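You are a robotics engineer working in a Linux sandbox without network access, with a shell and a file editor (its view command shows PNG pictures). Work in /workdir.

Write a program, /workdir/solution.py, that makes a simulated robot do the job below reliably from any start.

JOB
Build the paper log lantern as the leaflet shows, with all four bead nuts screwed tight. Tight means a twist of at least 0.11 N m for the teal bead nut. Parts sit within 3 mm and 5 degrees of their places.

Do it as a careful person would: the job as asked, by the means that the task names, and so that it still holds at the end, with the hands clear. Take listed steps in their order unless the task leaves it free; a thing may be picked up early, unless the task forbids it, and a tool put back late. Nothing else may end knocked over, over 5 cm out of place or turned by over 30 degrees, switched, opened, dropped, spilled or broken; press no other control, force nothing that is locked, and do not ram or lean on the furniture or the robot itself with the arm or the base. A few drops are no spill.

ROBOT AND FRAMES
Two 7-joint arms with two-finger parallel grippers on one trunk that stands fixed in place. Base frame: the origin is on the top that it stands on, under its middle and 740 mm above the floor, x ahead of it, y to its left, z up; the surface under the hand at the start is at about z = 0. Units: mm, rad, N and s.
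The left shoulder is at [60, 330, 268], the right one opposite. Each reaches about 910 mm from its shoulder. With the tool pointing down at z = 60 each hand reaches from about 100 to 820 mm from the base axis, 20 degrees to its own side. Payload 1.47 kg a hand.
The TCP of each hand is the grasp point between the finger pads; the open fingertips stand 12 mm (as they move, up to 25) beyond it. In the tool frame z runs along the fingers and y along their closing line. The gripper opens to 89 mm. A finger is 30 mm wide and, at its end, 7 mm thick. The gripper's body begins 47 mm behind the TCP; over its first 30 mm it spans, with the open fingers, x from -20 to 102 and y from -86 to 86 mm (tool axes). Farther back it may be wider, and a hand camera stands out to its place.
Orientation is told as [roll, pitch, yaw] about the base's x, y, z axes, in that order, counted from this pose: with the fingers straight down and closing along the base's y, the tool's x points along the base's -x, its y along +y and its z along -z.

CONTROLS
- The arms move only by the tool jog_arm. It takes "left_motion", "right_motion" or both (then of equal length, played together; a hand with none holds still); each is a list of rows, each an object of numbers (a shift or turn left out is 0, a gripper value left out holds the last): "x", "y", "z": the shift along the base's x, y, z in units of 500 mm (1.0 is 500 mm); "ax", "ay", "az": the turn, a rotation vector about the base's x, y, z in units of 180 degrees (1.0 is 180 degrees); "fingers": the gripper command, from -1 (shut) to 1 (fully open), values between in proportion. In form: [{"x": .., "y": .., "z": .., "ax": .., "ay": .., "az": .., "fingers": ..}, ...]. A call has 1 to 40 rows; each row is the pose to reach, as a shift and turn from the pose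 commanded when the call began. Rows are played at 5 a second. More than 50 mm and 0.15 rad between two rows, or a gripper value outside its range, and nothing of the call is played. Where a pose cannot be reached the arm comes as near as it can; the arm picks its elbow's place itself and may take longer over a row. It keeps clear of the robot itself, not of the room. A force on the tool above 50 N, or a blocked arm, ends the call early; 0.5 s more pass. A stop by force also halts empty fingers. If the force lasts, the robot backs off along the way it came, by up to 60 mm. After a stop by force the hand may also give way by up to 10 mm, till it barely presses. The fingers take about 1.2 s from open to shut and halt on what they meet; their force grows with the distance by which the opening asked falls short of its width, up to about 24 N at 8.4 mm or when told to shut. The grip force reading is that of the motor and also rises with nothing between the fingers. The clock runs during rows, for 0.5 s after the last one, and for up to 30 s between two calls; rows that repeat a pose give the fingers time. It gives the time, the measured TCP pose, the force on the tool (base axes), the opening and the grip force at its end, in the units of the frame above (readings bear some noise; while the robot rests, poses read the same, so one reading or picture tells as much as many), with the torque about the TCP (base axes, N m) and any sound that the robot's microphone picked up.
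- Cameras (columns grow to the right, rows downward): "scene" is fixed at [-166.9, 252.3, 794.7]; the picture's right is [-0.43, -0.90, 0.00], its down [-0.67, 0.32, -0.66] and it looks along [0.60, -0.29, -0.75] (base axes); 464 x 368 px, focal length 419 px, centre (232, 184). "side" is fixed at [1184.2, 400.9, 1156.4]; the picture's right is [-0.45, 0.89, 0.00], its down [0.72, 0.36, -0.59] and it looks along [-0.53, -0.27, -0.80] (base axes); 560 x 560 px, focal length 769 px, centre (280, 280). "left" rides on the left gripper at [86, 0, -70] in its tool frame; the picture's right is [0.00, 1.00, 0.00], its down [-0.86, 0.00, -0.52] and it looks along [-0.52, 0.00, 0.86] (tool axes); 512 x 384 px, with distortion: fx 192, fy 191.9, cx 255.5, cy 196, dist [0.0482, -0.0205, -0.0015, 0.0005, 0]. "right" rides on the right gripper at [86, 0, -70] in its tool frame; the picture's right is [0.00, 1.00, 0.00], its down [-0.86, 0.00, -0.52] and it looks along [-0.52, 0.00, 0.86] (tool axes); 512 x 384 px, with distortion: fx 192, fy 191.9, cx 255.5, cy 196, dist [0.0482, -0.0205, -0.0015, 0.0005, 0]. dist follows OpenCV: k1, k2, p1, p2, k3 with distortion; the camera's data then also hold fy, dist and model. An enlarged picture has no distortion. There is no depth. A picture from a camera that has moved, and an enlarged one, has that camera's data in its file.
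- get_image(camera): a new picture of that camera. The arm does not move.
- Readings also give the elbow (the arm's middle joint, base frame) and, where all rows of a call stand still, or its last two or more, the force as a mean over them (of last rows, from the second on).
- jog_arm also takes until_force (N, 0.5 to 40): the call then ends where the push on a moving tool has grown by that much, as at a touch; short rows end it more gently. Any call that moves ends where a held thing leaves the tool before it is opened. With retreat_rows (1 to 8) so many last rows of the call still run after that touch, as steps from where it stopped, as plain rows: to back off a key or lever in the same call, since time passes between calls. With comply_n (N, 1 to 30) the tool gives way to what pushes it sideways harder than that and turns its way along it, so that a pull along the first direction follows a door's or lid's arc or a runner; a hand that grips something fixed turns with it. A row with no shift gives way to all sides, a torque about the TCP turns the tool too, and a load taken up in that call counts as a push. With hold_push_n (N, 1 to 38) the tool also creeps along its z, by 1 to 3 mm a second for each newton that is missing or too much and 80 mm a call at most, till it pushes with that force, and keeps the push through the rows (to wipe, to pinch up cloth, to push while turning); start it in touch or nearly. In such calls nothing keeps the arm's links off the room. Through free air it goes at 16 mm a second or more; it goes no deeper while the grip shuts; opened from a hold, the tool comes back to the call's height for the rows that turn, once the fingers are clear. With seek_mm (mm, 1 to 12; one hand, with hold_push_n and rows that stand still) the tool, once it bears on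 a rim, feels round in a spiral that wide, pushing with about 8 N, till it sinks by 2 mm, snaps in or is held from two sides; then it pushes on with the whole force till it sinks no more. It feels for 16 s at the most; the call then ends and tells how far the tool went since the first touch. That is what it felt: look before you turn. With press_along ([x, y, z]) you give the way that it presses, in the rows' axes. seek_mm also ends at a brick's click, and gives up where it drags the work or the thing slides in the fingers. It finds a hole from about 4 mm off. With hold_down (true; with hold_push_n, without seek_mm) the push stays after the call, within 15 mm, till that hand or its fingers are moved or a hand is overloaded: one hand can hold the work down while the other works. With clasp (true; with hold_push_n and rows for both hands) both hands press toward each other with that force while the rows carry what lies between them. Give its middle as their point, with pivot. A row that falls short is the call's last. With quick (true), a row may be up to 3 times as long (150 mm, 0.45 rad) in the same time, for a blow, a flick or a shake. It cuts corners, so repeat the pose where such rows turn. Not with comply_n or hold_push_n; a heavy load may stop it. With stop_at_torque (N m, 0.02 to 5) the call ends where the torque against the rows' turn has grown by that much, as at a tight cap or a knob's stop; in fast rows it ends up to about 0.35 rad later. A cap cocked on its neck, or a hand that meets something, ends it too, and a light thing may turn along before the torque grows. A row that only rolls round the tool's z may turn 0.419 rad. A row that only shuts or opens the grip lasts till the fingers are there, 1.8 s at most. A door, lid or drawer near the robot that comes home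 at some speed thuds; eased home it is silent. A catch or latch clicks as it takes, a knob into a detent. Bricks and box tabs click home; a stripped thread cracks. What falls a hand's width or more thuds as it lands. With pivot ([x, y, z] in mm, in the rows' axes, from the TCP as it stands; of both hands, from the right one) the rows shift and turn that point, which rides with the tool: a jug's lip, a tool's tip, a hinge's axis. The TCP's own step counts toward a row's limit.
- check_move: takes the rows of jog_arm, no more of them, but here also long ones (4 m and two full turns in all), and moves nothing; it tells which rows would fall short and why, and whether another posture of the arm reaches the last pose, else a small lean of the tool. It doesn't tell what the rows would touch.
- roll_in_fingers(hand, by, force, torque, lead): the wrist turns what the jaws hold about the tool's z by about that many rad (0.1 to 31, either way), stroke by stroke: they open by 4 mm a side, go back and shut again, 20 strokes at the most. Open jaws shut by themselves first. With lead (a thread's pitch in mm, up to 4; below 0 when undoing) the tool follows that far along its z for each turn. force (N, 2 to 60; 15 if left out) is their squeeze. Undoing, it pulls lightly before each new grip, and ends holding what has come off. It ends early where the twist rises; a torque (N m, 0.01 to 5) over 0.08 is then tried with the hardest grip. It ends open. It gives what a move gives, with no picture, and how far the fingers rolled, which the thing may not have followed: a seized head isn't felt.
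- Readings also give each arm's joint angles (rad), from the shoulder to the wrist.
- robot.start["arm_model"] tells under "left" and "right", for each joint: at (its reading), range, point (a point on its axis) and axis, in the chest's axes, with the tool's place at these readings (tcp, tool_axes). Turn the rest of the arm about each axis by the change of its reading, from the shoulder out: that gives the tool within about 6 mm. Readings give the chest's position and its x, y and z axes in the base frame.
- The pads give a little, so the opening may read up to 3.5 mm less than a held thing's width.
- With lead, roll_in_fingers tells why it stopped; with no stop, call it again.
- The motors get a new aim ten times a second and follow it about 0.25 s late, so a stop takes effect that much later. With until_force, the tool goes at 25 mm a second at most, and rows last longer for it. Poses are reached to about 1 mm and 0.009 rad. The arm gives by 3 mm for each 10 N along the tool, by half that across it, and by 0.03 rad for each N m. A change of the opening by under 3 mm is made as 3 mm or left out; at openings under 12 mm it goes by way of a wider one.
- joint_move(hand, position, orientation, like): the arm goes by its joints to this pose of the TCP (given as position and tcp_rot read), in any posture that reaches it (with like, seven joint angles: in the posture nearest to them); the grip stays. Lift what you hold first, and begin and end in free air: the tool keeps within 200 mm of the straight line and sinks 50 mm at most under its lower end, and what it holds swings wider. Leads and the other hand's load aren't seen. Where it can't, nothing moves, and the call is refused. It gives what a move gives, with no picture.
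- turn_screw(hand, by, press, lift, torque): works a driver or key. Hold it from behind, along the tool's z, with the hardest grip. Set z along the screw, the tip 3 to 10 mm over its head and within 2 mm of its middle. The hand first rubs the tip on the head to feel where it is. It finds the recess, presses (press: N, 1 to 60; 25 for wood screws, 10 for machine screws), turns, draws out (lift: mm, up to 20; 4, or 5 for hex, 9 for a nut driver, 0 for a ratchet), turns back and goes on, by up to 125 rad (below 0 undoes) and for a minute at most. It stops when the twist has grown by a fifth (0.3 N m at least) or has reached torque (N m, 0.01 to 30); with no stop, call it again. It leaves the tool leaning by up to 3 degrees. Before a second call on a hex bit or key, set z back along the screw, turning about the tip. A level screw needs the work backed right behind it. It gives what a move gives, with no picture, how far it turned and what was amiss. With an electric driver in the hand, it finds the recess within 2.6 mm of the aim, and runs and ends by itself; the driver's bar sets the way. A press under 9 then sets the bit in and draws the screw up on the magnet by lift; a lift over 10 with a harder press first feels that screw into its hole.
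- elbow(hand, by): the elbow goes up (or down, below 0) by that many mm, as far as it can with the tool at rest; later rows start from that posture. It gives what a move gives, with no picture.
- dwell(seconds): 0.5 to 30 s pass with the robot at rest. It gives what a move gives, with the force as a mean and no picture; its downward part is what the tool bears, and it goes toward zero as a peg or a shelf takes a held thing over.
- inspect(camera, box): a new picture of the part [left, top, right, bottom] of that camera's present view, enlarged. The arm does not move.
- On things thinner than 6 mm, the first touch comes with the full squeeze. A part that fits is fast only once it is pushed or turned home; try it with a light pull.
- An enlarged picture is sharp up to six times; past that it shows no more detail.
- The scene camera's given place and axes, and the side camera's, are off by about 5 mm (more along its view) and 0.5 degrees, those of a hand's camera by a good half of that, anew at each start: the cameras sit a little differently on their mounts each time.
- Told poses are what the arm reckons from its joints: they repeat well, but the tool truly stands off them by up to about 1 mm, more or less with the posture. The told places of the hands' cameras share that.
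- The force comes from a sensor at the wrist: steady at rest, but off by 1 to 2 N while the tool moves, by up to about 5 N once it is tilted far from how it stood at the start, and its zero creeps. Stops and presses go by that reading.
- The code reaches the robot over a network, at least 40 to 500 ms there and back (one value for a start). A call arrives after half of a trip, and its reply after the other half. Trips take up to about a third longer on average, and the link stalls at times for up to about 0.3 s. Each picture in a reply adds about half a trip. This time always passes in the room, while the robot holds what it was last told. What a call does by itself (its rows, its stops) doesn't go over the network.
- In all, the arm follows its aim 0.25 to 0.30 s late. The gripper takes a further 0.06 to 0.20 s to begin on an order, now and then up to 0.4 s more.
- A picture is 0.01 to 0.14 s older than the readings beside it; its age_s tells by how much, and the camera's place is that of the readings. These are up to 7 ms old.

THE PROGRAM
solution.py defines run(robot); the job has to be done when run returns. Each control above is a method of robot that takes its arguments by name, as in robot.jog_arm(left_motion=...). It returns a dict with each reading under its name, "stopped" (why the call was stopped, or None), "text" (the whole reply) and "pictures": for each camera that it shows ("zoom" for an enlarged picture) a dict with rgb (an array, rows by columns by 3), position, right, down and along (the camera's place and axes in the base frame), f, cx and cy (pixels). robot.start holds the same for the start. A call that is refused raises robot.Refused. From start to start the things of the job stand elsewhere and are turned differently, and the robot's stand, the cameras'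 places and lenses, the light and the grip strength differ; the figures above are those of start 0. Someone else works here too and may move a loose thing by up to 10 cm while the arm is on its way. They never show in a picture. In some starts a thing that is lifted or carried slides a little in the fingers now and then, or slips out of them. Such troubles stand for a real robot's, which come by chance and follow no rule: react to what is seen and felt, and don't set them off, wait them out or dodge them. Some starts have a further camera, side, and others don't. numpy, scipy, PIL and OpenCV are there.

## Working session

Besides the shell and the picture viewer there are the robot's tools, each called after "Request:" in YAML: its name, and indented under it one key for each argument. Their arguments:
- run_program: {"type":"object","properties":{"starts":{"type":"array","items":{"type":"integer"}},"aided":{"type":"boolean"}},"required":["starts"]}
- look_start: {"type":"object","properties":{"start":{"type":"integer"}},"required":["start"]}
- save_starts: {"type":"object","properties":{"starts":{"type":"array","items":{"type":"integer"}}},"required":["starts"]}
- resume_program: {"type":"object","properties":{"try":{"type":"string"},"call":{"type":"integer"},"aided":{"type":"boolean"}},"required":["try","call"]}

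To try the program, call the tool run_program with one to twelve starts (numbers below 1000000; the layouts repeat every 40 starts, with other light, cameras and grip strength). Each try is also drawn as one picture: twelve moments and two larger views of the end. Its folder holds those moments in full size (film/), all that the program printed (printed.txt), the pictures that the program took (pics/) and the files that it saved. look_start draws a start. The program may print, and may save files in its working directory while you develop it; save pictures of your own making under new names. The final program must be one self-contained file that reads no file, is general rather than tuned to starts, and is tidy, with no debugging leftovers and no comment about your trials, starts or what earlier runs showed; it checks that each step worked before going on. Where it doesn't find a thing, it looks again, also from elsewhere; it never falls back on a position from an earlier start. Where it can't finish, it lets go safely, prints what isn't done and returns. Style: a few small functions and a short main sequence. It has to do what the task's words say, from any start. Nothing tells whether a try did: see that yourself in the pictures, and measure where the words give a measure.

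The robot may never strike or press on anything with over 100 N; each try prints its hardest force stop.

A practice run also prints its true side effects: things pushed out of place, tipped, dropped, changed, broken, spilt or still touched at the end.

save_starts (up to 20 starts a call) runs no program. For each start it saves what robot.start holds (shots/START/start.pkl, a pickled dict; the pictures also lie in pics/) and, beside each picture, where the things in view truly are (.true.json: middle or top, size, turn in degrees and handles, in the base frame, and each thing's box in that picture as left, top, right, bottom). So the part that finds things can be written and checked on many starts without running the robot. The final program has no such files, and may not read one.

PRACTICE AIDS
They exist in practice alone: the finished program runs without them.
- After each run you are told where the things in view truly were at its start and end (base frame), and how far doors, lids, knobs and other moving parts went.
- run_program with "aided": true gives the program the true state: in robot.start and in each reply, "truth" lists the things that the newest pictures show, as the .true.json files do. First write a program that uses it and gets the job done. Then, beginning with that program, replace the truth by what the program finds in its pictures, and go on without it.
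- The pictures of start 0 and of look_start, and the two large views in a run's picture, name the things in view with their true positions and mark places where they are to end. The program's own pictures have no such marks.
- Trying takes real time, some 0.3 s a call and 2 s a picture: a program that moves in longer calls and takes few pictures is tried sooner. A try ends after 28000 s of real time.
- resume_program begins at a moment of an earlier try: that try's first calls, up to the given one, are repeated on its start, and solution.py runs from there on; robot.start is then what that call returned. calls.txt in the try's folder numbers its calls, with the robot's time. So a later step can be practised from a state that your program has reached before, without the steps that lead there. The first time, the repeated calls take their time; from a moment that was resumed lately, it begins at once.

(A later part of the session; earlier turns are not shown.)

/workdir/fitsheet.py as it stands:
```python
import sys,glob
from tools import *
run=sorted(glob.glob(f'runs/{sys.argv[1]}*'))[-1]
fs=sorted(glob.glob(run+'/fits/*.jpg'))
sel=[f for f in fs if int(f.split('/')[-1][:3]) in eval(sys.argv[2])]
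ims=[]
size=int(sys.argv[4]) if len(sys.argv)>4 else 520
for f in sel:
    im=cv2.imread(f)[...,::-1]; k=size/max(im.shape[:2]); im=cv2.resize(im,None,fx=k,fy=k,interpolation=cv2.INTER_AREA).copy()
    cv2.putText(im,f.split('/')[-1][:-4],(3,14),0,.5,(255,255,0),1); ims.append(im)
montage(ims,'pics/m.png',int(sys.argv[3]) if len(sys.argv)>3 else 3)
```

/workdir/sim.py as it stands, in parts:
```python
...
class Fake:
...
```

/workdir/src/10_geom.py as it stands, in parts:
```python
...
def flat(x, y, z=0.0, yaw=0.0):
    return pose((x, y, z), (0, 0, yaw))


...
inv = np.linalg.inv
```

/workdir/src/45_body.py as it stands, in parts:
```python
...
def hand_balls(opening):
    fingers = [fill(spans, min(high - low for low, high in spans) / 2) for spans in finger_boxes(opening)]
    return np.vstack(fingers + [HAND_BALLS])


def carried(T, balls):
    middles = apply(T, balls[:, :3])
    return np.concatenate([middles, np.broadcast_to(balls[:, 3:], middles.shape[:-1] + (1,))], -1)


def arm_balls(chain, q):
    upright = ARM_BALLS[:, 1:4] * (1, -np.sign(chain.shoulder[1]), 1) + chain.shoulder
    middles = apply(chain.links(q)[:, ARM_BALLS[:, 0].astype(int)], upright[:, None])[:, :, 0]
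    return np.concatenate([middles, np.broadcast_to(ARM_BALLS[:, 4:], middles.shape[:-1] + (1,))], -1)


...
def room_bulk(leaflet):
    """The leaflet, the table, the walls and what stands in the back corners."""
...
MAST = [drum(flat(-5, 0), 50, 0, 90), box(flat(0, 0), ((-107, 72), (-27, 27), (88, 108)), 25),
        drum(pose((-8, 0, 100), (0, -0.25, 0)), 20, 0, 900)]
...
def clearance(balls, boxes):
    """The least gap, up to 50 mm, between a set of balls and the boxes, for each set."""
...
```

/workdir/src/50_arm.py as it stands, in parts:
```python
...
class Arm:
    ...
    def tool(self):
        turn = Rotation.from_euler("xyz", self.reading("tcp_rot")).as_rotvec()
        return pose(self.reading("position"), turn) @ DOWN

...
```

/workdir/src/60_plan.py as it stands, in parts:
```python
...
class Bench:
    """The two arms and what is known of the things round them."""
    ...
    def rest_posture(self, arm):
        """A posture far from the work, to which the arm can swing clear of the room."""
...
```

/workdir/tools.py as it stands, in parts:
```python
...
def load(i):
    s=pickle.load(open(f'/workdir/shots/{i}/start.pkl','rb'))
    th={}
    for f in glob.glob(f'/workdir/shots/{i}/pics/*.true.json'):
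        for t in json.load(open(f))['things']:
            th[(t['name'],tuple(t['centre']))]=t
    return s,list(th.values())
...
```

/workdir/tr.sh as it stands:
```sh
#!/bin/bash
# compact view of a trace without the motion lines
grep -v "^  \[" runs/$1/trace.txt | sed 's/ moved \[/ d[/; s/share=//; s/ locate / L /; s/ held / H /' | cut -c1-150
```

View /workdir/pics/m.png

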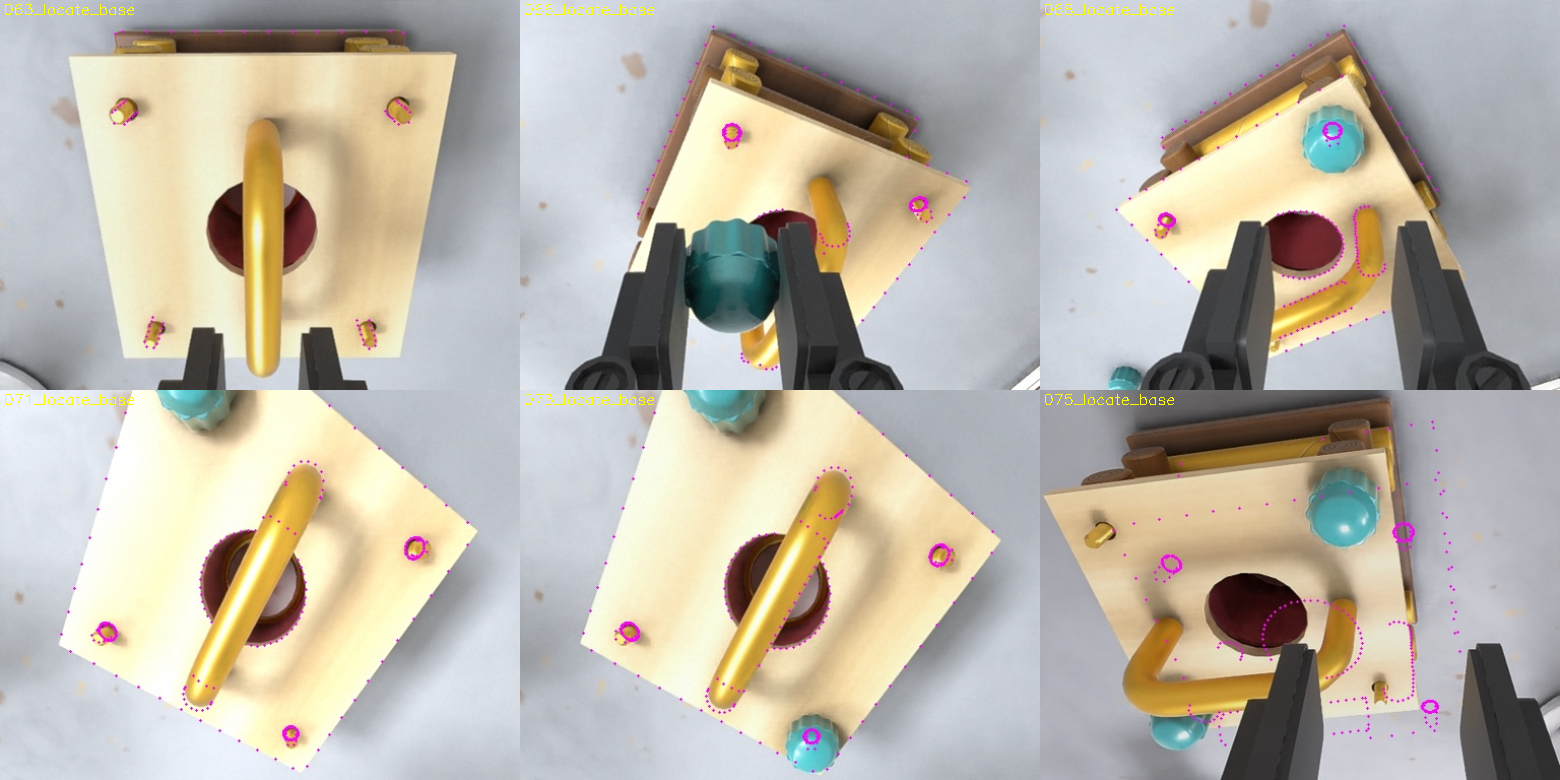

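```bash
cd /workdir && ./tr.sh 023_start41 | sed -n '/#6[0-9] /,/FETCH frame/p' | cut -c1-110 | head -50; grep -n -B6 -A1 "held thing left" runs/023_start41/trace.txt | cut -c1-260 | head -20; ls runs/023_start41 | head -20
```

```text
  #60 L base 0.53 at [425.4 646.2   0. ] yaw=150.0 d[0.03 0.21 0.  ] [-0.  -0.   0.1]
  #61 L base 0.53 at [425.4 646.2   0. ] yaw=150.0 d[0.03 0.21 0.  ] [-0.  -0.   0.1]
TROUBLE the base is not where it was seen
  #62 L base 0.36 at [423.6 651.1   0. ] yaw=147.1 d[-1.54  0.58  0.  ] [ 0.   0.  -2.9]
  #63 L base 0.61 at [425.2 646.3   0. ] yaw=149.9 d[-5.38  3.89  0.  ] [ 0.  -0.  -0.1]
  #64 L brown 0.91 at [384.8 669.4  62. ] yaw=-120.0 d[ 0.3   0.42 -0.  ] [-0.  -0.   0.1]
   CONFIRM brown 0 0.91 0.5
  #65 L base 0.54 at [425.6 646.3   0. ] yaw=150.0 d[-0.27 -0.17  0.  ] [-0.  -0.   0.1]
  #66 L base 0.53 at [425.5 646.3   0. ] yaw=150.0 d[-0.22 -0.18  0.  ] [ 0.  -0.   0.1]
TROUBLE the base is not where it was seen
  #67 L base 0.35 at [423.9 651.2   0. ] yaw=146.9 d[-1.99  0.14  0.  ] [ 0.   0.  -3.1]
  #68 L base 0.58 at [425.3 646.5   0. ] yaw=149.8 d[-5.53  3.54  0.  ] [ 0.  -0.  -0.2]
  #69 L brown 0.91 at [384.9 669.6  62. ] yaw=-120.0 d[ 0.28  0.49 -0.  ] [-0.  -0.   0.1]
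   CONFIRM brown 0 0.91 0.6
  #70 L base 0.54 at [425.4 646.4   0. ] yaw=149.9 d[-0.13 -0.    0.  ] [-0.   0.   0.1]
  #71 L base 0.54 at [425.4 646.4   0. ] yaw=149.9 d[-0.13 -0.    0.  ] [-0.   0.   0.1]
TROUBLE the base is not where it was seen
FETCH brown right [ 446. -404.] 7
TROUBLE the brown log is gone from its place
FETCH brown right [ 294. -404.] 7
TROUBLE the brown log is gone from its place
  #72 L base 0.39 at [423.5 651.4   0. ] yaw=147.2 d[-1.62  0.34  0.  ] [ 0.   0.  -2.8]
  #73 L base 0.59 at [425.2 646.5  -0. ] yaw=149.8 d[-5.53  3.64 -0.  ] [ 0.  -0.  -0.2]
  #74 L brown 0.89 at [384.7 669.6  62. ] yaw=-120.0 d[ 0.41  0.39 -0.  ] [-0.  -0.   0.1]
   CONFIRM brown 0 0.89 0.6
  #75 L base 0.60 at [425.4 646.1  -0. ] yaw=150.0 d[-0.36  0.28 -0.  ] [ 0.  -0.   0.1]
  #76 L brown 0.89 at [384.7 669.3  62. ] yaw=-120.0 d[ 0.35  0.2  -0.  ] [-0. -0.  0.]
   CONFIRM brown 0 0.89 0.4
FETCH frame left [410.923269   237.26876412] 1
825-  [1834.3] l jog_arm 4 rows to [ -0.   0. -80.] f=None  ->  p=[450.8, 383.6, 97.7] r=[0.0, -0.004, -1.045] F=[-0.6, 0.8, -0.3] M=[-0.13, -0.11, 0.04] w=33.1/0.0 
826-  #92 locate nut share=0.88 at [449.7 382.   -0. ] yaw=0.0 moved [-1.31 -1.03 -0.  ] [ 0. -0.  0.]
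827-  [1836.0] l jog_arm 2 rows to [ -1.3  -1.  -30. ] f=None  ->  p=[449.5, 382.3, 68.0] r=[-0.002, -0.004, -1.045] F=[-0.6, 1.2, -0.1] M=[-0.19, -0.11, 0.03] w=33.1/0.1 
828-  [1839.0] l jog_arm 11 rows to [  0.   0. -40.] f=None {'until_force': 5} ->  p=[450.2, 382.0, 28.0] r=[-0.002, -0.004, -1.045] F=[-0.6, 0.8, -0.2] M=[-0.13, -0.12, 0.03] w=33.1/0.1 
829-  [1840.8] l jog_arm 2 rows to [0. 0. 0.] f=None  ->  p=[450.1, 382.0, 28.1] r=[0.0, -0.004, -1.045] F=[-0.7, 0.7, -0.1] M=[-0.12, -0.12, 0.03] w=24.8/23.9 
830-  [1843.8] l jog_arm 11 rows to [  0.   0. 150.] f=None  ->  p=[450.0, 382.1, 178.1] r=[0.0, -0.004, -1.045] F=[-0.7, 0.6, -0.4] M=[-0.1, -0.13, 0.03] w=24.8/24.5 
831:  [1845.6] l joint_move   -> stopped (left hand): the held thing left the tool; the commanded pose is now the measured one p=[444.6, 555.2, 189.0] r=[-0.01, -0.005, -0.962] F=[-1.1, 2.3, -0.8] M=[-0.26, -0.1, 0.04] w=15.1/0.0 {'heard': 'thud'}
832:TROUBLE the arm did not get to its place (stopped (left hand): the held thing left the tool; the commanded pose is now the measured one)
833-  [1848.0] l joint_move   ->  p=[190.0, 742.0, 306.7] r=[0.007, -0.021, -1.049] F=[-0.8, 0.9, -0.6] M=[-0.15, -0.15, 0.03] w=15.1/0.1 
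calls.txt
film
film.png
fits
pics
printed.txt
solution.py
trace.txt
```

```bash
cd /workdir && python fitsheet.py 023_start41 '[58,60,63,64]' 4 400; cp pics/m.png pics/m1.png; python fitsheet.py 023_start45 'range(9,21)' 6 260; python -c "
from tools import *
a=cv2.imread('pics/m1.png');b=cv2.imread('pics/m.png')
w=max(a.shape[1],b.shape[1])
cv2.imwrite('pics/m.png',np.vstack([np.pad(x,((0,0),(0,w-x.shape[1]),(0,0))) for x in (a,b)]))"; ./tr.sh 023_start45 | sed -n '/FETCH shade/,/FETCH gold/p' | cut -c1-110
```

```text
FETCH shade left [274.87522148 -56.82844479] 1
  #12 L shade 0.96 at [276.  -59.7   0. ] yaw=-0.0 d[-1.88  0.16  0.  ] [-0.  0. -0.]
  #13 L base 0.88 at [302.7 203.1  -0. ] yaw=58.7 d[-0.23  0.29 -0.  ] [0. 0. 0.]
  #14 H shade 0.60 at [307.6 200.3 140.4] yaw=-31.4 d[ 6.   -0.17 -0.21] [-0.  -0.2  0. ]
   slid 0.6 0.73 [ 4.7 -0.5 -1. ]
   seat shade 11.37
  #15 L base 0.85 at [302.7 203.2  -0. ] yaw=58.7 d[ 0.05  0.03 -0.  ] [ 0.   0.  -0.1]
  #16 H shade 0.68 at [306.8 200.4 140.1] yaw=-31.4 d[-0.58  0.01 -0.21] [-0.  -0.2  0. ]
   slid 0.68 0.71 [-0.7 -0.1 -0.7]
   seat shade 11.26
  #17 L base 0.86 at [302.8 203.2   0. ] yaw=58.7 d[ 0.03 -0.01  0.  ] [0. 0. 0.]
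  #18 H shade 0.59 at [310.5 199.8 139.6] yaw=-31.4 d[ 3.81  1.18 -0.2 ] [ 0.  -0.2 -0. ]
   slid 0.59 0.67 [ 3.8  1.2 -1. ]
   seat shade 11.88
  #19 L base 0.83 at [302.9 203.3  -0. ] yaw=58.8 d[ 0.18 -0.06 -0.  ] [0.  0.  0.1]
  #20 H shade 0.36 at [313.6 196.2 139.7] yaw=-31.3 d[ 5.4  -2.13  0.05] [ 0. -0.  0.]
   slid 0.36 0.41 [ 6.5 -2.6  1.4]
TROUBLE the shade has shifted in the fingers
FETCH shade left [403.79848586 455.58472008] 1
  #21 L shade 1.00 at [398.2 451.3   0. ] yaw=-0.0 d[ 0.37 -1.24  0.  ] [-0. -0. -0.]
  #22 L base 0.92 at [302.7 203.    0. ] yaw=58.7 d[-0.46  0.01  0.  ] [ 0.   0.  -0.1]
  #23 H shade 0.85 at [302.2 203.8 140.6] yaw=-16.2 d[-1.26 -0.32  0.34] [-0.  0. -0.]
   slid 0.85 0.73 [-0.9 -0.4  1.3]
   seat shade 0.45
  #24 L base 0.86 at [303.  202.9  -0. ] yaw=58.7 d[ 0.12 -0.36 -0.  ] [-0.  0. -0.]
  #25 L shade 1.00 at [303.3 202.9  14. ] yaw=58.7 d[ 0.12 -0.22  0.  ] [-0.  0. -0.]
   CONFIRM shade 0 1.0 0.3
FETCH gold left [642.87522148 243.17155521] 1
```

View /workdir/pics/m.png

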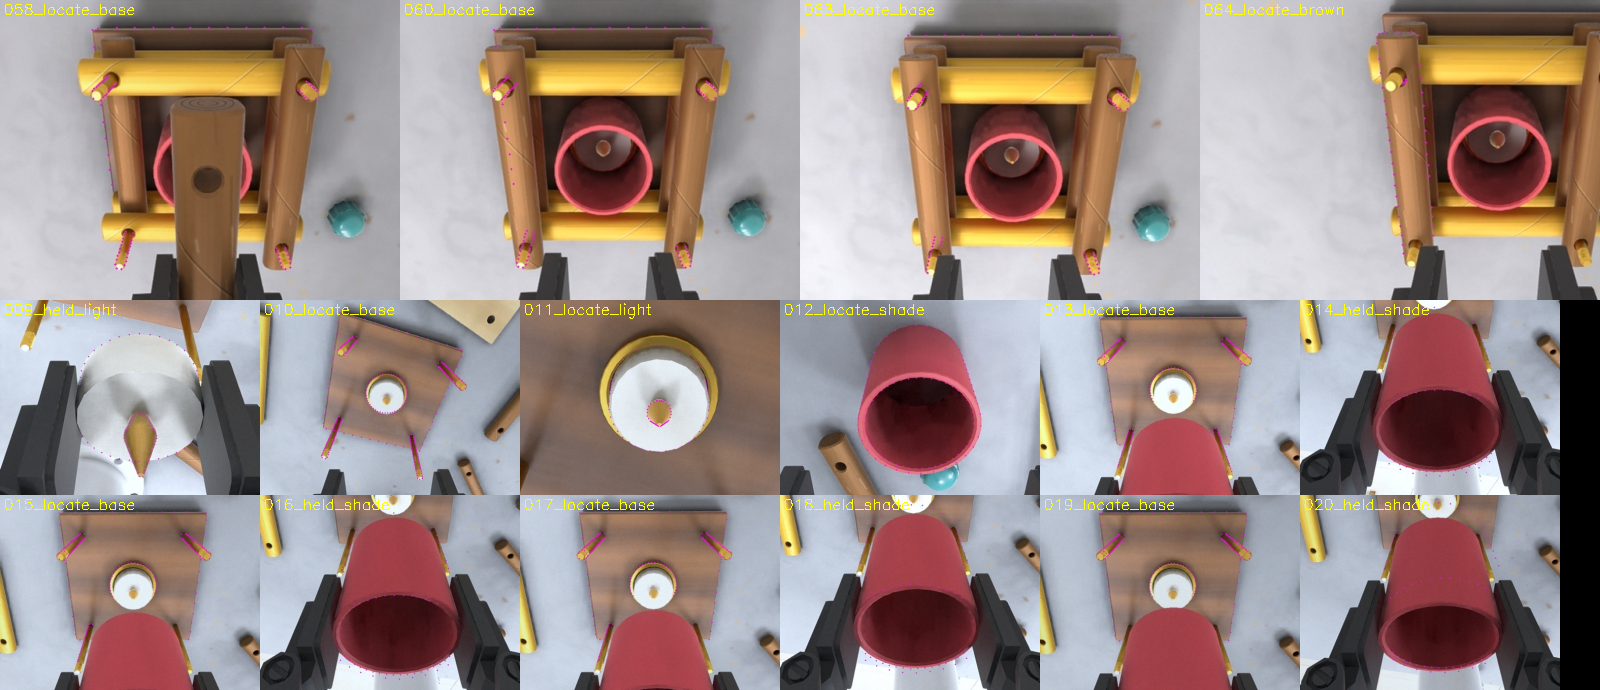

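```bash
cd /workdir && grep -n "stopped" runs/023_start42/trace.txt | grep joint_move | cut -c1-330 | head -4; grep -n -B8 -m1 "joint_move.*stopped" runs/023_start42/trace.txt | cut -c1-150; grep -n "twists" runs/023_start4[34]/trace.txt; python - <<'E'
import json,glob
for f in sorted(glob.glob('/workdir/shots/2/pics/*.true.json'))[:1]:
    d=json.load(open(f))
    for t in (d if isinstance(d,list) else d['things'] if 'things' in d else d.values()): print(str(t)[:170])
E
```

```text
5:  [33.5] l joint_move   -> stopped (left hand): the force on the tool passed its limit at 57 N (the readings are from after the stop); the commanded pose is now the measured one p=[383.6, 258.0, 419.7] r=[-0.04, 0.019, -2.876] F=[-0.2, -0.4, -0.4] M=[0.03, -0.02, -0.01] w=88.8/0.0 {'stops so far': '1, the hardest at 57 N'}
7:  [36.6] l joint_move   -> stopped (left hand): the force on the tool passed its limit at 56 N (the readings are from after the stop); the commanded pose is now the measured one p=[383.9, 262.8, 417.1] r=[-0.066, 0.039, -2.901] F=[-0.1, -0.3, 0.3] M=[0.01, -0.02, 0.0] w=88.8/0.1 {'stops so far': '2, the hardest at 57 N'}
505:  [1003.3] l joint_move   -> stopped (left hand): the force on the tool passed its limit at 95 N (the readings are from after the stop); the commanded pose is now the measured one p=[384.8, 269.1, 412.4] r=[-0.162, 0.131, -2.747] F=[-20.7, -28.4, -9.0] M=[2.57, -1.17, -1.89] w=28.1/0.1 {'stops so far': '3, the hardest at 95 
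506:  [1004.9] l joint_move   -> stopped (left hand): the force on the tool passed its limit at 53 N (the readings are from after the stop); the commanded pose is now the measured one p=[385.6, 258.4, 415.0] r=[-0.087, 0.061, -2.813] F=[-0.8, 0.3, -0.7] M=[-0.08, -0.08, -0.03] w=28.1/0.0 {'stops so far': '4, the hardest at 95 N'
1-leaflet 6.339371204376221
2-  [14.2] l joint_move   ->  p=[340.8, 177.3, 420.1] r=[0.0, 0.004, 2.643] F=[0.1, -0.4, -0.1] M=[0.05, 0.01, 0.0] w=88.8/0.0 
3-  [18.3] r joint_move   ->  p=[-98.7, -674.8, 420.5] r=[0.0, 0.004, 1.14] F=[0.3, -0.2, 0.0] M=[0.03, 0.04, 0.0] w=88.8/0.0 
4-  [31.3] r joint_move   ->  p=[-98.0, -674.9, 420.0] r=[0.0, 0.004, 1.14] F=[0.3, 0.0, 0.0] M=[0.01, 0.04, 0.0] w=88.8/0.0 
5:  [33.5] l joint_move   -> stopped (left hand): the force on the tool passed its limit at 57 N (the readings are from after the stop); the commanded
runs/023_start43/trace.txt:428:   twists [0.0, 0.12, 0.16, 0.2, 0.28]
runs/023_start43/trace.txt:527:   twists [0.0, 0.1, 0.12, 0.14, 0.2, 0.13, 0.06, 0.12, 0.23]
runs/023_start43/trace.txt:547:   twists [0.0, 0.21, 0.0, 0.11, 0.02, 0.24, 0.2]
runs/023_start43/trace.txt:640:   twists [0.0, 0.08, 0.02, 0.1, 0.21, 0.27]
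runs/023_start43/trace.txt:738:   twists [0.0, 0.13, 0.07, 0.09, 0.23, 0.24]
runs/023_start43/trace.txt:827:   twists [0.0, 0.16, 0.19, 0.14, 0.09, 0.12, 0.25, 0.18]
runs/023_start43/trace.txt:886:   twists [0.0, 0.17, 0.2, 0.15, 0.09, 0.09, 0.25, 0.19]
runs/023_start44/trace.txt:456:   twists [0.0, 0.08, 0.13, 0.18, 0.22]
runs/023_start44/trace.txt:515:   twists [0.0, 0.18, 0.21]
runs/023_start44/trace.txt:609:   twists [0.0, 0.09, 0.12, 0.14, 0.15, 0.2, 0.22]
runs/023_start44/trace.txt:701:   twists [0.0, 0.1, 0.18, 0.19, 0.23]
runs/023_start44/trace.txt:800:   twists [0.0, 0.07, 0.18, 0.28]
runs/023_start44/trace.txt:890:   twists [0.0, 0.12, 0.32]
{'name': 'lantern base', 'centre': [291.0, -268.0, 48.0], 'size': [132.0, 132.0, 95.0], 'yaw': 39.0, 'tilt': 0, 'foot_top_z': [0.0, 95.0], 'box': [-16, -14, 141, 83]}
{'name': 'battery tea light', 'centre': [30.0, -188.0, 18.0], 'size': [38.0, 38.0, 35.0], 'yaw': -151.0, 'tilt': 0, 'foot_top_z': [0.0, 35.0]}
{'name': 'red card shade', 'centre': [583.0, -528.0, 30.0], 'size': [54.0, 54.0, 60.0], 'yaw': -116.0, 'tilt': 0, 'foot_top_z': [0.0, 60.0], 'box': [-20, 174, 34, 210]}
{'name': 'gold paper log', 'centre': [242.0, -77.0, 8.0], 'size': [128.0, 18.0, 16.0], 'yaw': 44.0, 'tilt': 0, 'foot_top_z': [0.0, 16.0], 'box': [218, -15, 243, 8]}
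{'name': 'gold paper log', 'centre': [158.0, -371.0, 8.0], 'size': [128.0, 18.0, 16.0], 'yaw': -127.0, 'tilt': 0, 'foot_top_z': [0.0, 16.0]}
{'name': 'brown paper log', 'centre': [383.0, -383.0, 8.0], 'size': [128.0, 18.0, 16.0], 'yaw': 68.0, 'tilt': 0, 'foot_top_z': [0.0, 16.0], 'box': [-18, 57, 75, 104]}
{'name': 'brown paper log', 'centre': [353.0, -536.0, 8.0], 'size': [128.0, 18.0, 16.0], 'yaw': 37.0, 'tilt': 0, 'foot_top_z': [0.0, 16.0]}
{'name': 'gold paper log', 'centre': [276.0, 53.0, 8.0], 'size': [128.0, 18.0, 16.0], 'yaw': -123.0, 'tilt': 0, 'foot_top_z': [0.0, 16.0], 'box': [285, -15, 341, 31]}
{'name': 'gold paper log', 'centre': [125.0, -228.0, 8.0], 'size': [128.0, 18.0, 16.0], 'yaw': 76.0, 'tilt': 0, 'foot_top_z': [0.0, 16.0]}
{'name': 'brown paper log', 'centre': [628.0, -396.0, 8.0], 'size': [128.0, 18.0, 16.0], 'yaw': -139.0, 'tilt': 0, 'foot_top_z': [0.0, 16.0], 'box': [54, 183, 116, 224]}
{'name': 'brown paper log', 'centre': [488.0, -407.0, 8.0], 'size': [128.0, 18.0, 16.0], 'yaw': 60.0, 'tilt': 0, 'foot_top_z': [0.0, 16.0], 'box': [5, 122, 88, 164]}
{'name': 'lantern top frame', 'centre': [441.0, -147.0, 30.0], 'size': [128.0, 128.0, 60.0], 'yaw': -40.0, 'tilt': 0, 'foot_top_z': [0.0, 60.0], 'box': [131, 57, 230, 165
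{'name': 'teal bead nut', 'centre': [178.0, -53.0, 11.0], 'size': [25.0, 25.0, 22.0], 'yaw': -34.0, 'tilt': 0, 'foot_top_z': [0.0, 22.0]}
{'name': 'teal bead nut', 'centre': [308.0, -8.0, 11.0], 'size': [25.0, 25.0, 22.0], 'yaw': 128.0, 'tilt': 0, 'foot_top_z': [0.0, 22.0], 'box': [248, 8, 266, 34]}
{'name': 'teal bead nut', 'centre': [588.0, -369.0, 11.0], 'size': [25.0, 25.0, 22.0], 'yaw': 69.0, 'tilt': 0, 'foot_top_z': [0.0, 22.0], 'box': [82, 183, 100, 196]}
{'name': 'teal bead nut', 'centre': [481.0, -574.0, 11.0], 'size': [25.0, 25.0, 22.0], 'yaw': 136.0, 'tilt': 0, 'foot_top_z': [0.0, 22.0]}
```

```bash
cd /workdir && grep -n -B9 -A1 "TROUBLE the fingers" runs/023_start54/trace.txt | cut -c1-215 | head -36;  grep -n -B4 -m1 "held thing left" runs/023_start54/trace.txt | cut -c1-315
```

```text
225-FETCH gold right [341.  95.] 1
226-  [458.3] r jog_arm 2 rows to [0. 0. 0.] f=None  ->  p=[321.9, 82.0, 177.8] r=[-0.077, 0.131, 3.131] F=[0.0, 0.4, -0.8] M=[-0.05, -0.02, -0.01] w=28.4/0.1 
227-  [459.8] r joint_move   ->  p=[341.5, 94.8, 176.4] r=[0.002, -0.004, 3.14] F=[0.2, 0.7, -1.0] M=[-0.1, 0.02, 0.0] w=28.4/0.1 
228-  [462.6] r jog_arm 4 rows to [  0.   3. -80.] f=None  ->  p=[340.7, 98.0, 96.6] r=[0.002, -0.004, 3.138] F=[0.2, 0.3, -0.4] M=[-0.04, 0.01, 0.01] w=28.4/0.1 
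229-  #39 locate gold share=1.00 at [341.6  95.9  -0. ] yaw=-0.8 moved [ 0.61 -2.07 -0.  ] [-0.  -0.  -0.8]
230-  [464.1] r jog_arm 2 rows to [  0.6  -2.1 -30. ] f=None  ->  p=[342.0, 96.0, 66.4] r=[0.0, -0.002, 3.129] F=[0.0, 0.2, -0.7] M=[-0.04, -0.02, -0.01] w=28.4/0.0 
231-  [467.0] r jog_arm 11 rows to [  0.   0. -40.] f=None {'until_force': 5} ->  p=[341.8, 96.2, 26.7] r=[0.0, -0.002, 3.129] F=[0.1, 0.6, -0.7] M=[-0.06, 0.0, 0.01] w=28.4/0.2 
232-  [468.5] r jog_arm 2 rows to [0. 0. 0.] f=None  ->  p=[341.3, 95.9, 26.5] r=[0.0, -0.002, 3.129] F=[0.3, 0.6, -0.7] M=[-0.08, 0.05, 0.0] w=8.4/0.0 
233-  [470.3] r jog_arm 2 rows to [0. 0. 0.] f=None  ->  p=[341.3, 95.9, 26.5] r=[0.0, -0.002, 3.129] F=[-0.1, 0.4, -0.7] M=[-0.05, -0.02, 0.0] w=27.6/0.0 
234:TROUBLE the fingers did not shut on the gold log
235-  [474.4] r jog_arm 17 rows to [  0.    0.  163.5] f=None  ->  p=[341.6, 95.9, 189.9] r=[0.0, -0.002, 3.129] F=[0.0, 0.5, -0.8] M=[-0.09, 0.0, 0.0] w=27.6/0.1 
--
262-FETCH gold right [856.  55.] 7
263-  [512.3] r jog_arm 2 rows to [0. 0. 0.] f=None  ->  p=[518.7, 110.2, 189.9] r=[0.002, -0.005, 1.527] F=[0.0, 0.8, -0.6] M=[-0.12, -0.01, 0.0] w=28.8/0.1 
264-  [515.0] r joint_move   ->  p=[752.3, -70.3, 143.2] r=[-0.559, -0.576, 1.637] F=[0.0, -0.3, -1.5] M=[0.08, -0.13, 0.02] w=28.8/0.0 
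265-  [517.9] r jog_arm 4 rows to [ 39.8  39.8 -56.9] f=None  ->  p=[792.9, -31.3, 86.9] r=[-0.559, -0.576, 1.639] F=[-0.1, 0.2, -1.4] M=[0.06, -0.14, 0.01] w=28.8/0.1 
266-  #45 locate gold share=0.94 at [857.7  53.7  -0. ] yaw=78.4 moved [-0.87 -1.96 -0.  ] [-0.  -0.   3.4]
267-  [519.6] r jog_arm 2 rows to [ 20.9  10.8 -21.3] f=None  ->  p=[813.2, -20.6, 65.7] r=[-0.559, -0.574, 1.693] F=[-0.4, 0.0, -1.4] M=[0.09, -0.15, 0.0] w=28.8/0.1 
268-  [522.3] r jog_arm 10 rows to [ 18.7  21.  -28.4] f=None {'until_force': 5} ->  p=[831.8, 1.0, 37.4] r=[-0.559, -0.574, 1.693] F=[0.0, 0.2, -1.4] M=[0.06, -0.13, 0.01] w=28.8/0.1 
269-  [524.0] r jog_arm 2 rows to [0. 0. 0.] f=None  ->  p=[832.2, 0.7, 39.7] r=[-0.562, -0.574, 1.695] F=[-1.1, 0.0, 1.2] M=[0.05, -0.17, -0.02] w=9.2/2.5 
270-  [525.6] r jog_arm 2 rows to [0. 0. 0.] f=None  ->  p=[831.7, 0.6, 37.4] r=[-0.562, -0.574, 1.703] F=[0.0, 0.3, -1.4] M=[0.05, -0.11, 0.02] w=28.0/0.1 
271:TROUBLE the fingers did not shut on the gold log
272-  [529.7] r jog_arm 16 rows to [-71.3 -80.3 108.5] f=None  ->  p=[760.7, -79.8, 145.8] r=[-0.562, -0.576, 1.702] F=[-0.1, 0.3, -1.2] M=[0.03, -0.1, 0.0] w=28.0/0.0 
273-FETCH gold right [857.66652849  53.65589712] 7
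274-  [531.3] r jog_arm 2 rows to [0. 0. 0.] f=None  ->  p=[760.9, -79.8, 145.8] r=[-0.562, -0.574, 1.702] F=[0.0, 0.1, -1.6] M=[0.08, -0.12, 0.02] w=28.0/0.1 
275-  [532.8] r joint_move   ->  p=[761.5, -78.0, 143.4] r=[-0.562, -0.574, 1.702] F=[0.0, 0.6, -1.3] M=[0.01, -0.11, -0.01] w=28.0/0.0 
276-  [535.7] r jog_arm 4 rows to [ 37.4  42.1 -56.9] f=None  ->  p=[799.5, -36.3, 87.3] r=[-0.559, -0.574, 1.693] F=[-0.2, -0.2, -1.1] M=[0.07, -0.1, 0.01] w=28.0/0.2 
277-  #46 locate gold share=0.91 at [858.4  53.3  -0. ] yaw=79.3 moved [-0.15 -0.82 -0.  ] [-0. -0.  1.]
278-  [537.2] r jog_arm 2 rows to [ 16.1  14.7 -21.3] f=None  ->  p=[815.6, -21.5, 65.6] r=[-0.557, -0.574, 1.712] F=[-0.5, 0.2, -1.2] M=[0.04, -0.15, -0.03] w=28.0/0.0 
279-  [540.1] r jog_arm 11 rows to [ 18.3  21.3 -28.4] f=None {'until_force': 5} ->  p=[833.7, 0.4, 37.7] r=[-0.557, -0.574, 1.712] F=[-0.2, 0.2, -1.3] M=[0.06, -0.12, -0.01] w=28.0/0.1 
280-  [542.0] r jog_arm 2 rows to [0. 0. 0.] f=None  ->  p=[833.8, 0.6, 40.9] r=[-0.567, -0.576, 1.718] F=[-1.5, 0.4, 2.7] M=[0.05, -0.15, 0.01] w=6.4/4.3 
281-  [544.0] r jog_arm 2 rows to [0. 0. 0.] f=None  ->  p=[833.7, 0.8, 41.0] r=[-0.567, -0.576, 1.718] F=[-0.3, 0.1, -1.3] M=[0.05, -0.14, 0.0] w=28.0/0.0 
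282:TROUBLE the fingers did not shut on the gold log
283-  [548.1] r jog_arm 16 rows to [-70.  -81.5 108.5] f=None  ->  p=[763.4, -81.5, 145.2] r=[-0.557, -0.573, 1.712] F=[0.0, 0.3, -1.4] M=[0.04, -0.1, 0.0] w=28.0/0.0 
288-  #47 locate gold share=0.92 at [859.9  53.5  -0. ] yaw=80.6 moved [ 0.43 -1.36 -0.  ] [-0.  -0.   1.2]
289-  [555.9] r jog_arm 2 rows to [ 16.8  15.3 -21.3] f=None  ->  p=[817.9, -22.2, 65.5] r=[-0.56, -0.576, 1.733] F=[-0.2, 0.2, -1.4] M=[0.07, -0.12, 0.01] w=28.0/0.1 
290-  [558.6] r jog_arm 10 rows to [ 17.9  21.7 -28.4] f=None {'until_force': 5} ->  p=[836.2, -0.9, 37.5] r=[-0.56, -0.576, 1.733] F=[-0.3, 0.1, -1.4] M=[0.08, -0.14, 0.0] w=28.0/0.2 
291-  [560.1] r jog_arm 2 rows to [0. 0. 0.] f=None  ->  p=[836.1, -0.8, 37.6] r=[-0.562, -0.576, 1.733] F=[-0.1, 0.0, -0.4] M=[0.08, -0.14, 0.01] w=16.0/14.0 
292:  [561.5] r jog_arm 11 rows to [-67.  -81.5 106.6] f=None  -> stopped in row 4 (right hand): the held thing left the tool; the commanded pose is now the measured one p=[817.0, -21.9, 65.1] r=[-0.56, -0.578, 1.733] F=[0.0, 0.3, -1.3] M=[0.03, -0.09, 0.01] w=8.0/0.0 
```

```bash
cd /workdir && nproc; df -h . | tail -1; cat sim.py; cat tools.py | head -60; cat dbg.py
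```

```text
2
/dev/vda        252G  2.5G   79G   4% /
from tools import *; from dbg import *
import time,sys
g=src(); L=pickle.load(open('leaf.pkl','rb'))
log=[]
g.update(LOG_=lambda *a: log.append(a) if a[0] in('FETCH','TROUBLE') else None, TRACE=lambda *a:None, SHOW=lambda *a:None, OFFSET=np.zeros(2))
g.update(glance=lambda b,a,p:p, measure=lambda *a:None, measure_base=lambda *a:None, measure_held=lambda *a:None, calibrate=lambda *a:None,
  grips=lambda *a:True, tighten=lambda a:True, along_grain=lambda v,T:T, close_view=lambda *a:None, locate=lambda v,p,r=0:(p.T,1.), survey=lambda b:None, print=lambda *a:None)
globals().update({k:v for k,v in g.items() if k not in('print','__builtins__')})
class Fake:
    class Refused(Exception): pass
    def __init__(s,start): s.start=start; s.calls=0; s.worst=(99,); s.r={}
    def put(s,arm,q,check=True):
        T=arm.chain.tool(q[None])[0]; n=arm.name
        return {n+'_joint angles':q,n+'_position':T[:3,3],n+'_tcp_rot':Rotation.from_matrix((T@DOWN)[:3,:3]).as_euler('xyz'),'stopped':None,'text':''}
    def joint_move(s,hand,like,**k):
        s.calls+=1; return s.put(s.b.arms[hand=='right'],np.array(like))
    def jog_arm(s,left_motion=None,right_motion=None,**k):
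        s.calls+=1
        arm=s.b.arms[left_motion is None]; rows=left_motion or right_motion; q=arm.q[None]; T0=arm.tool; out={}
        for r in rows[::4]+rows[-1:]:
            T=pose(T0[:3,3]+500*np.array([r[c] for c in 'xyz']),np.pi*np.array([r['a'+c] for c in 'xyz'])); T[:3,:3]=T[:3,:3]@T0[:3,:3]
            q2,ok=arm.chain.solve(T[None],q,12)
            if not ok[0] or arm.chain.room(q2)[0]<-0.05: log.append(('IKFAIL',arm.name,T[:3,3].round(),q2.round(1))); break
            q=q2
        if 'fingers' in rows[0]: out[arm.name+'_grip_width']=max((rows[0]['fingers']+1)*44.35,0)
        out.update(s.put(arm,q[0]))
        if 'stop_at_torque' in k: out['stopped']='torque'
        return out
def simulate(i,jitter=0):
    s,th=load(i); f=Fake(s); b=f.b=Bench(f); b.leaflet=L[i]; log.clear(); rng=np.random.default_rng(i+jitter)
    for t in th:
        p=Part(KIND[t['name']],flat(*t['centre'][:2],0,np.radians(t['yaw']))); b.loose.append(p); p.trust=1
    for a in b.arms: a.resting=b.rest_posture(a); b.readings.update(f.put(a,a.q)); a.aim=a.tool
    miss=missing(b); n=len(th)
    steps=[x for k,x in enumerate(STEPS)]
    g['missing']=lambda b:[]
    old=[p for p in b.loose if p.kind=='base'][0].T
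    attempt(b,withdraw); ok=attempt(b,prepare)
    for st in STEPS:
        if not ok: break
        if not any(p.kind==st.kind for p in b.loose): b.built.append(st); continue
        ok=attempt(b,add_part,st)
    return b,ok,old,miss
if __name__=='__main__':
  for i in eval(sys.argv[1]):
    t0=time.time(); b,ok,old,miss=simulate(i)
    seq=''.join((a[2][0].upper() if a[4]>1 else a[2][0]) for a in log if a[0]=='FETCH')
    print(i,'OK' if ok else 'FAIL at %d'%len(b.built),seq,'base',old[:2,3].round(),b.base and apart(old,b.base.T)>5 and b.base.T[:2,3].round(),miss,b.robot.calls,round(time.time()-t0),sorted({str(a[1:]) for a in log if a[0]!='FETCH'})[:4],flush=True)
import pickle, json, glob, numpy as np
def load(i):
    s=pickle.load(open(f'/workdir/shots/{i}/start.pkl','rb'))
    th={}
    for f in glob.glob(f'/workdir/shots/{i}/pics/*.true.json'):
        for t in json.load(open(f))['things']:
            th[(t['name'],tuple(t['centre']))]=t
    return s,list(th.values())
import cv2
def project(p,P):
    P=np.asarray(P,float); d=P-p['position']
    x=d@p['right']; y=d@p['down']; z=d@p['along']
    z=np.where(z>1,z,np.nan)
    x=x/z;y=y/z
    if 'dist' in p:
        k1,k2,p1,p2,k3=p['dist']; r2=x*x+y*y
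        k=1+k1*r2+k2*r2*r2+k3*r2**3
        k=np.where(r2<3.2,k,np.nan)
        x,y=x*k+2*p1*x*y+p2*(r2+2*x*x), y*k+p1*(r2+2*y*y)+2*p2*x*y
    return np.stack([p['f']*x+p['cx'],p.get('fy',p['f'])*y+p['cy']],-1)
def topdown(p,z=0,x0=-200,x1=1000,y0=-750,y1=750,res=3):
    X,Y=np.meshgrid(np.arange(x1,x0,-res),np.arange(y1,y0,-res),indexing='ij')
    uv=project(p,np.stack([X,Y,0*X+z],-1)).astype(np.float32)
    uv=np.nan_to_num(uv,nan=-10)
    return cv2.remap(p['rgb'],uv[...,0]-.5,uv[...,1]-.5,cv2.INTER_LINEAR)
from PIL import Image
def loadpic(f):
    p={k:(np.array(v) if isinstance(v,list) else v) for k,v in json.load(open(f[:-4]+'.json')).items()}
    p['rgb']=np.array(Image.open(f).convert('RGB')); return p
def ray(p,uv):
    uv=np.asarray(uv,float)
    x=(uv[...,0]-p['cx'])/p['f']; y=(uv[...,1]-p['cy'])/p.get('fy',p['f'])
    if 'dist' in p:
        q=cv2.undistortPoints(np.stack([x,y],-1).reshape(-1,1,2),np.eye(3),np.array(p['dist'],float)).reshape(uv.shape); x,y=q[...,0],q[...,1]
    return x[...,None]*p['right']+y[...,None]*p['down']+p['along']
def onplane(p,uv,z=0):
    d=ray(p,uv); return p['position']+d*((z-p['position'][2])/d[...,2])[...,None]
def montage(fs,out,n=3,size=None):
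    ims=[Image.open(f).convert('RGB') if isinstance(f,str) else Image.fromarray(f) for f in fs]
    if size: ims=[im.resize((size,int(size*im.size[1]/im.size[0])),Image.LANCZOS) for im in ims]
    w=max(i.size[0] for i in ims); h=max(i.size[1] for i in ims)
    M=Image.new('RGB',(w*min(n,len(ims)),h*((len(ims)+n-1)//n)))
    for i,im in enumerate(ims): M.paste(im,((i%n)*w,(i//n)*h))
    M.save(out)
def grid_on(p,O,a,b,ra,rb,res=.25,step=10):
    A,B=np.meshgrid(np.arange(ra[0],ra[1],res),np.arange(rb[0],rb[1],res))
    uv=np.nan_to_num(project(p,O+A[...,None]*a+B[...,None]*b),nan=-9).astype(np.float32)
    im=cv2.remap(p['rgb'],uv[...,0]-.5,uv[...,1]-.5,cv2.INTER_LINEAR)
    im=(255*(im/255.)**.6).astype(np.uint8)
    for t in range(int(np.ceil(ra[0]/step))*step,ra[1],step):
        u=int((t-ra[0])/res); im[:,u]=im[:,u]*.6+np.array([100,0,0]); cv2.putText(im,str(t),(u+1,10),0,.3,(0,0,255))
    for t in range(int(np.ceil(rb[0]/step))*step,rb[1],step):
        u=int((t-rb[0])/res); im[u]=im[u]*.6+np.array([100,0,0]); cv2.putText(im,str(t),(0,u-1),0,.3,(0,0,255))
    return im
KIND={"lantern base":"base","battery tea light":"light","red card shade":"shade","gold paper log":"gold","brown paper log":"brown","lantern top frame":"frame","teal bead nut":"nut"}
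import glob,sys
def src(*names):
    g={}
    exec(compile(''.join(open(f).read() for f in sorted(glob.glob('/workdir/src/*.py')) if not names or f.split('/')[-1][:2] in names),'sol','exec'),g)
    return g
def draw(g,view,pieces,T,others=(),k=2,im=None):
    import cv2,numpy as np
    if im is None: im=cv2.resize(view.rgb,None,fx=k,fy=k,interpolation=cv2.INTER_CUBIC)
    pts,nr,uv,sc,st=g['edge_profiles'](view,pieces,T,others,1.)
    for u in uv: cv2.circle(im,tuple(int(v) for v in ((u+.5)*k-.5).round()),1,(255,0,255),-1)
    return im
```

```bash
cd /workdir && cat > restgap.py <<'E'
from sim import *
for i in range(40):
    s,th=load(i); f=Fake(s); b=f.b=Bench(f); b.leaflet=L[i]; out=f'{i:2d} '
    for a in b.arms: a.resting=b.rest_posture(a)
    for a in b.arms:
        ob=MAST+room_bulk(b.leaflet); h=hand_balls(88)
        def G(q): 
            q=np.atleast_2d(q); return clearance(carried(a.chain.tool(q),h),ob).min(), clearance(arm_balls(a.chain,q)[:,3:],ob).min()
        sh=(inv(b.leaflet)@flat(*a.chain.shoulder))[:2,3]
        out+=f' | {a.name[0]} sh={sh.round()} start {np.round(G(a.q))} rest {np.round(G(a.resting))} way {np.round(G(np.linspace(a.q,a.resting,20)))} q0 {a.q[0]:.1f}>{a.resting[0]:.1f}'
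    if i in (0,1,2,3,4,5,7,8,11,12,23,30,38): print(out)
    elif '-' in ''.join(re.findall(r'start.*?q0',out)) if (re:=__import__('re')) else 0: print(out)
E
python restgap.py
```

```text
 0  | l sh=[ 406. -598.] start [50. 50.] rest [50. 50.] way [50. 50.] q0 1.1>-2.0 | r sh=[406.  62.] start [50. -3.] rest [35. 15.] way [35. -3.] q0 0.4>0.0
 1  | l sh=[-126. -462.] start [50. 50.] rest [50. 50.] way [50. 50.] q0 -0.8>-2.0 | r sh=[ 534. -462.] start [50. 50.] rest [50. 50.] way [50. 50.] q0 0.6>-1.9
 2  | l sh=[-586.  -45.] start [50. 50.] rest [28. 42.] way [25. 42.] q0 0.5>0.4 | r sh=[-119. -512.] start [50. 50.] rest [50. 50.] way [50. 50.] q0 -0.9>-2.0
 3  | l sh=[ 358. -574.] start [50. 50.] rest [50. 50.] way [50. 50.] q0 0.7>-2.0 | r sh=[358.  86.] start [ 50. -28.] rest [49. -4.] way [ 49. -28.] q0 0.4>0.1
 4  | l sh=[ 316. -588.] start [50. 50.] rest [50. 50.] way [50. 50.] q0 1.1>-2.0 | r sh=[374.  70.] start [50.  6.] rest [31.  9.] way [ 31. -11.] q0 0.8>0.1
 5  | l sh=[ 164. -511.] start [50. 50.] rest [50. 50.] way [50. 50.] q0 -0.8>-2.0 | r sh=[588.  -5.] start [50. 50.] rest [50. 50.] way [50. 50.] q0 0.6>0.5
 6  | l sh=[ 470. -582.] start [50. 50.] rest [50. 50.] way [50. 50.] q0 1.1>-2.0 | r sh=[470.  78.] start [ 50. -19.] rest [19. -1.] way [ 19. -19.] q0 0.4>0.0
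 7  | l sh=[ 113. -507.] start [50. 50.] rest [50. 50.] way [50. 50.] q0 -1.3>-2.0 | r sh=[580. -40.] start [50. 50.] rest [45. 50.] way [43. 50.] q0 0.8>0.4
 8  | l sh=[-446. -502.] start [50. 50.] rest [50. 50.] way [50. 50.] q0 0.8>-0.5 | r sh=[ 214. -502.] start [50. 50.] rest [50. 50.] way [50. 50.] q0 -1.0>-2.0
10  | l sh=[ 382. -590.] start [50. 50.] rest [50. 50.] way [50. 50.] q0 1.1>-2.0 | r sh=[382.  70.] start [50. -8.] rest [50. 13.] way [50. -8.] q0 1.0>0.1
11  | l sh=[-422. -454.] start [50. 50.] rest [50. 50.] way [50. 50.] q0 0.5>-0.6 | r sh=[ 238. -454.] start [50. 50.] rest [50. 50.] way [50. 50.] q0 -1.0>-2.0
12  | l sh=[ 350. -606.] start [50. 50.] rest [50. 50.] way [50. 50.] q0 1.1>-2.0 | r sh=[350.  54.] start [50.  1.] rest [43. 23.] way [ 43. -11.] q0 0.9>0.0
13  | l sh=[ 382. -606.] start [50. 50.] rest [50. 50.] way [50. 50.] q0 1.2>-2.0 | r sh=[382.  54.] start [50. 13.] rest [43. 23.] way [43. -3.] q0 0.8>0.0
14  | l sh=[ 406. -590.] start [50. 50.] rest [50. 50.] way [50. 50.] q0 1.6>-2.0 | r sh=[406.  70.] start [ 50. -16.] rest [50. 13.] way [ 50. -16.] q0 0.5>0.1
15  | l sh=[ 390. -598.] start [50. 50.] rest [50. 50.] way [50. 50.] q0 1.1>-2.0 | r sh=[390.  62.] start [50. -2.] rest [35. 15.] way [35. -2.] q0 0.4>0.0
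17  | l sh=[ 350. -598.] start [50. 50.] rest [50. 50.] way [50. 50.] q0 1.0>-2.0 | r sh=[350.  62.] start [50. -6.] rest [35. 15.] way [35. -7.] q0 0.5>0.0
19  | l sh=[ 398. -574.] start [50. 50.] rest [50. 50.] way [50. 50.] q0 1.2>-2.0 | r sh=[398.  86.] start [ 50. -28.] rest [49. -4.] way [ 49. -28.] q0 0.7>0.1
20  | l sh=[ 374. -590.] start [50. 50.] rest [50. 50.] way [50. 50.] q0 0.7>-2.0 | r sh=[374.  70.] start [ 50. -11.] rest [50. 12.] way [ 50. -11.] q0 0.5>0.1
22  | l sh=[ 430. -590.] start [50. 50.] rest [50. 50.] way [50. 50.] q0 1.3>-2.0 | r sh=[430.  70.] start [ 50. -14.] rest [27.  7.] way [ 27. -14.] q0 0.5>0.0
23  | l sh=[-136. -476.] start [50. 50.] rest [50. 50.] way [50. 50.] q0 -0.7>-2.0 | r sh=[ 521. -533.] start [50. 50.] rest [50. 50.] way [50. 50.] q0 0.8>-2.0
24  | l sh=[ 390. -590.] start [50. 50.] rest [50. 50.] way [50. 50.] q0 1.0>-2.0 | r sh=[390.  70.] start [ 50. -17.] rest [50. 13.] way [ 50. -17.] q0 0.8>0.1
25  | l sh=[ 390. -590.] start [50. 50.] rest [50. 50.] way [50. 50.] q0 0.7>-2.0 | r sh=[390.  70.] start [ 50. -10.] rest [50. 13.] way [ 50. -10.] q0 0.6>0.1
27  | l sh=[ 374. -590.] start [50. 50.] rest [50. 50.] way [50. 50.] q0 0.9>-2.0 | r sh=[374.  70.] start [50. -3.] rest [50. 13.] way [50. -3.] q0 0.3>0.1
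28  | l sh=[ 438. -590.] start [50. 50.] rest [50. 50.] way [50. 50.] q0 1.4>-2.0 | r sh=[438.  70.] start [ 50. -12.] rest [27.  7.] way [ 27. -21.] q0 0.7>0.0
29  | l sh=[ 462. -606.] start [50. 50.] rest [50. 50.] way [50. 50.] q0 1.6>-2.0 | r sh=[462.  54.] start [50. 16.] rest [43. 23.] way [43. -0.] q0 0.8>0.0
30  | l sh=[ 318. -566.] start [50. 50.] rest [50. 50.] way [50. 50.] q0 1.1>-2.0 | r sh=[318.  94.] start [ 50. -40.] rest [ 41. -12.] way [ 41. -40.] q0 0.7>0.1
32  | l sh=[ 422. -590.] start [50. 50.] rest [50. 50.] way [50. 50.] q0 1.0>-2.0 | r sh=[422.  70.] start [ 50. -11.] rest [27.  7.] way [ 27. -21.] q0 0.7>0.0
34  | l sh=[ 390. -598.] start [50. 50.] rest [50. 50.] way [50. 50.] q0 1.3>-2.0 | r sh=[390.  62.] start [50. -7.] rest [35. 15.] way [35. -7.] q0 0.5>0.0
35  | l sh=[ 390. -590.] start [50. 50.] rest [50. 50.] way [50. 50.] q0 1.3>-2.0 | r sh=[390.  70.] start [ 50. -16.] rest [50. 13.] way [ 50. -16.] q0 0.5>0.1
36  | l sh=[ 406. -590.] start [50. 50.] rest [50. 50.] way [50. 50.] q0 0.7>-2.0 | r sh=[406.  70.] start [ 50. -10.] rest [50. 13.] way [ 50. -10.] q0 1.0>0.1
38  | l sh=[-540.  -34.] start [50. 50.] rest [50. 42.] way [50. 42.] q0 0.7>0.5 | r sh=[ -73. -501.] start [50. 50.] rest [50. 50.] way [50. 50.] q0 -1.0>-2.0
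39  | l sh=[ 366. -590.] start [50. 50.] rest [50. 50.] way [50. 50.] q0 1.4>-2.0 | r sh=[366.  70.] start [ 50. -17.] rest [50. 13.] way [ 50. -17.] q0 0.6>0.1
```

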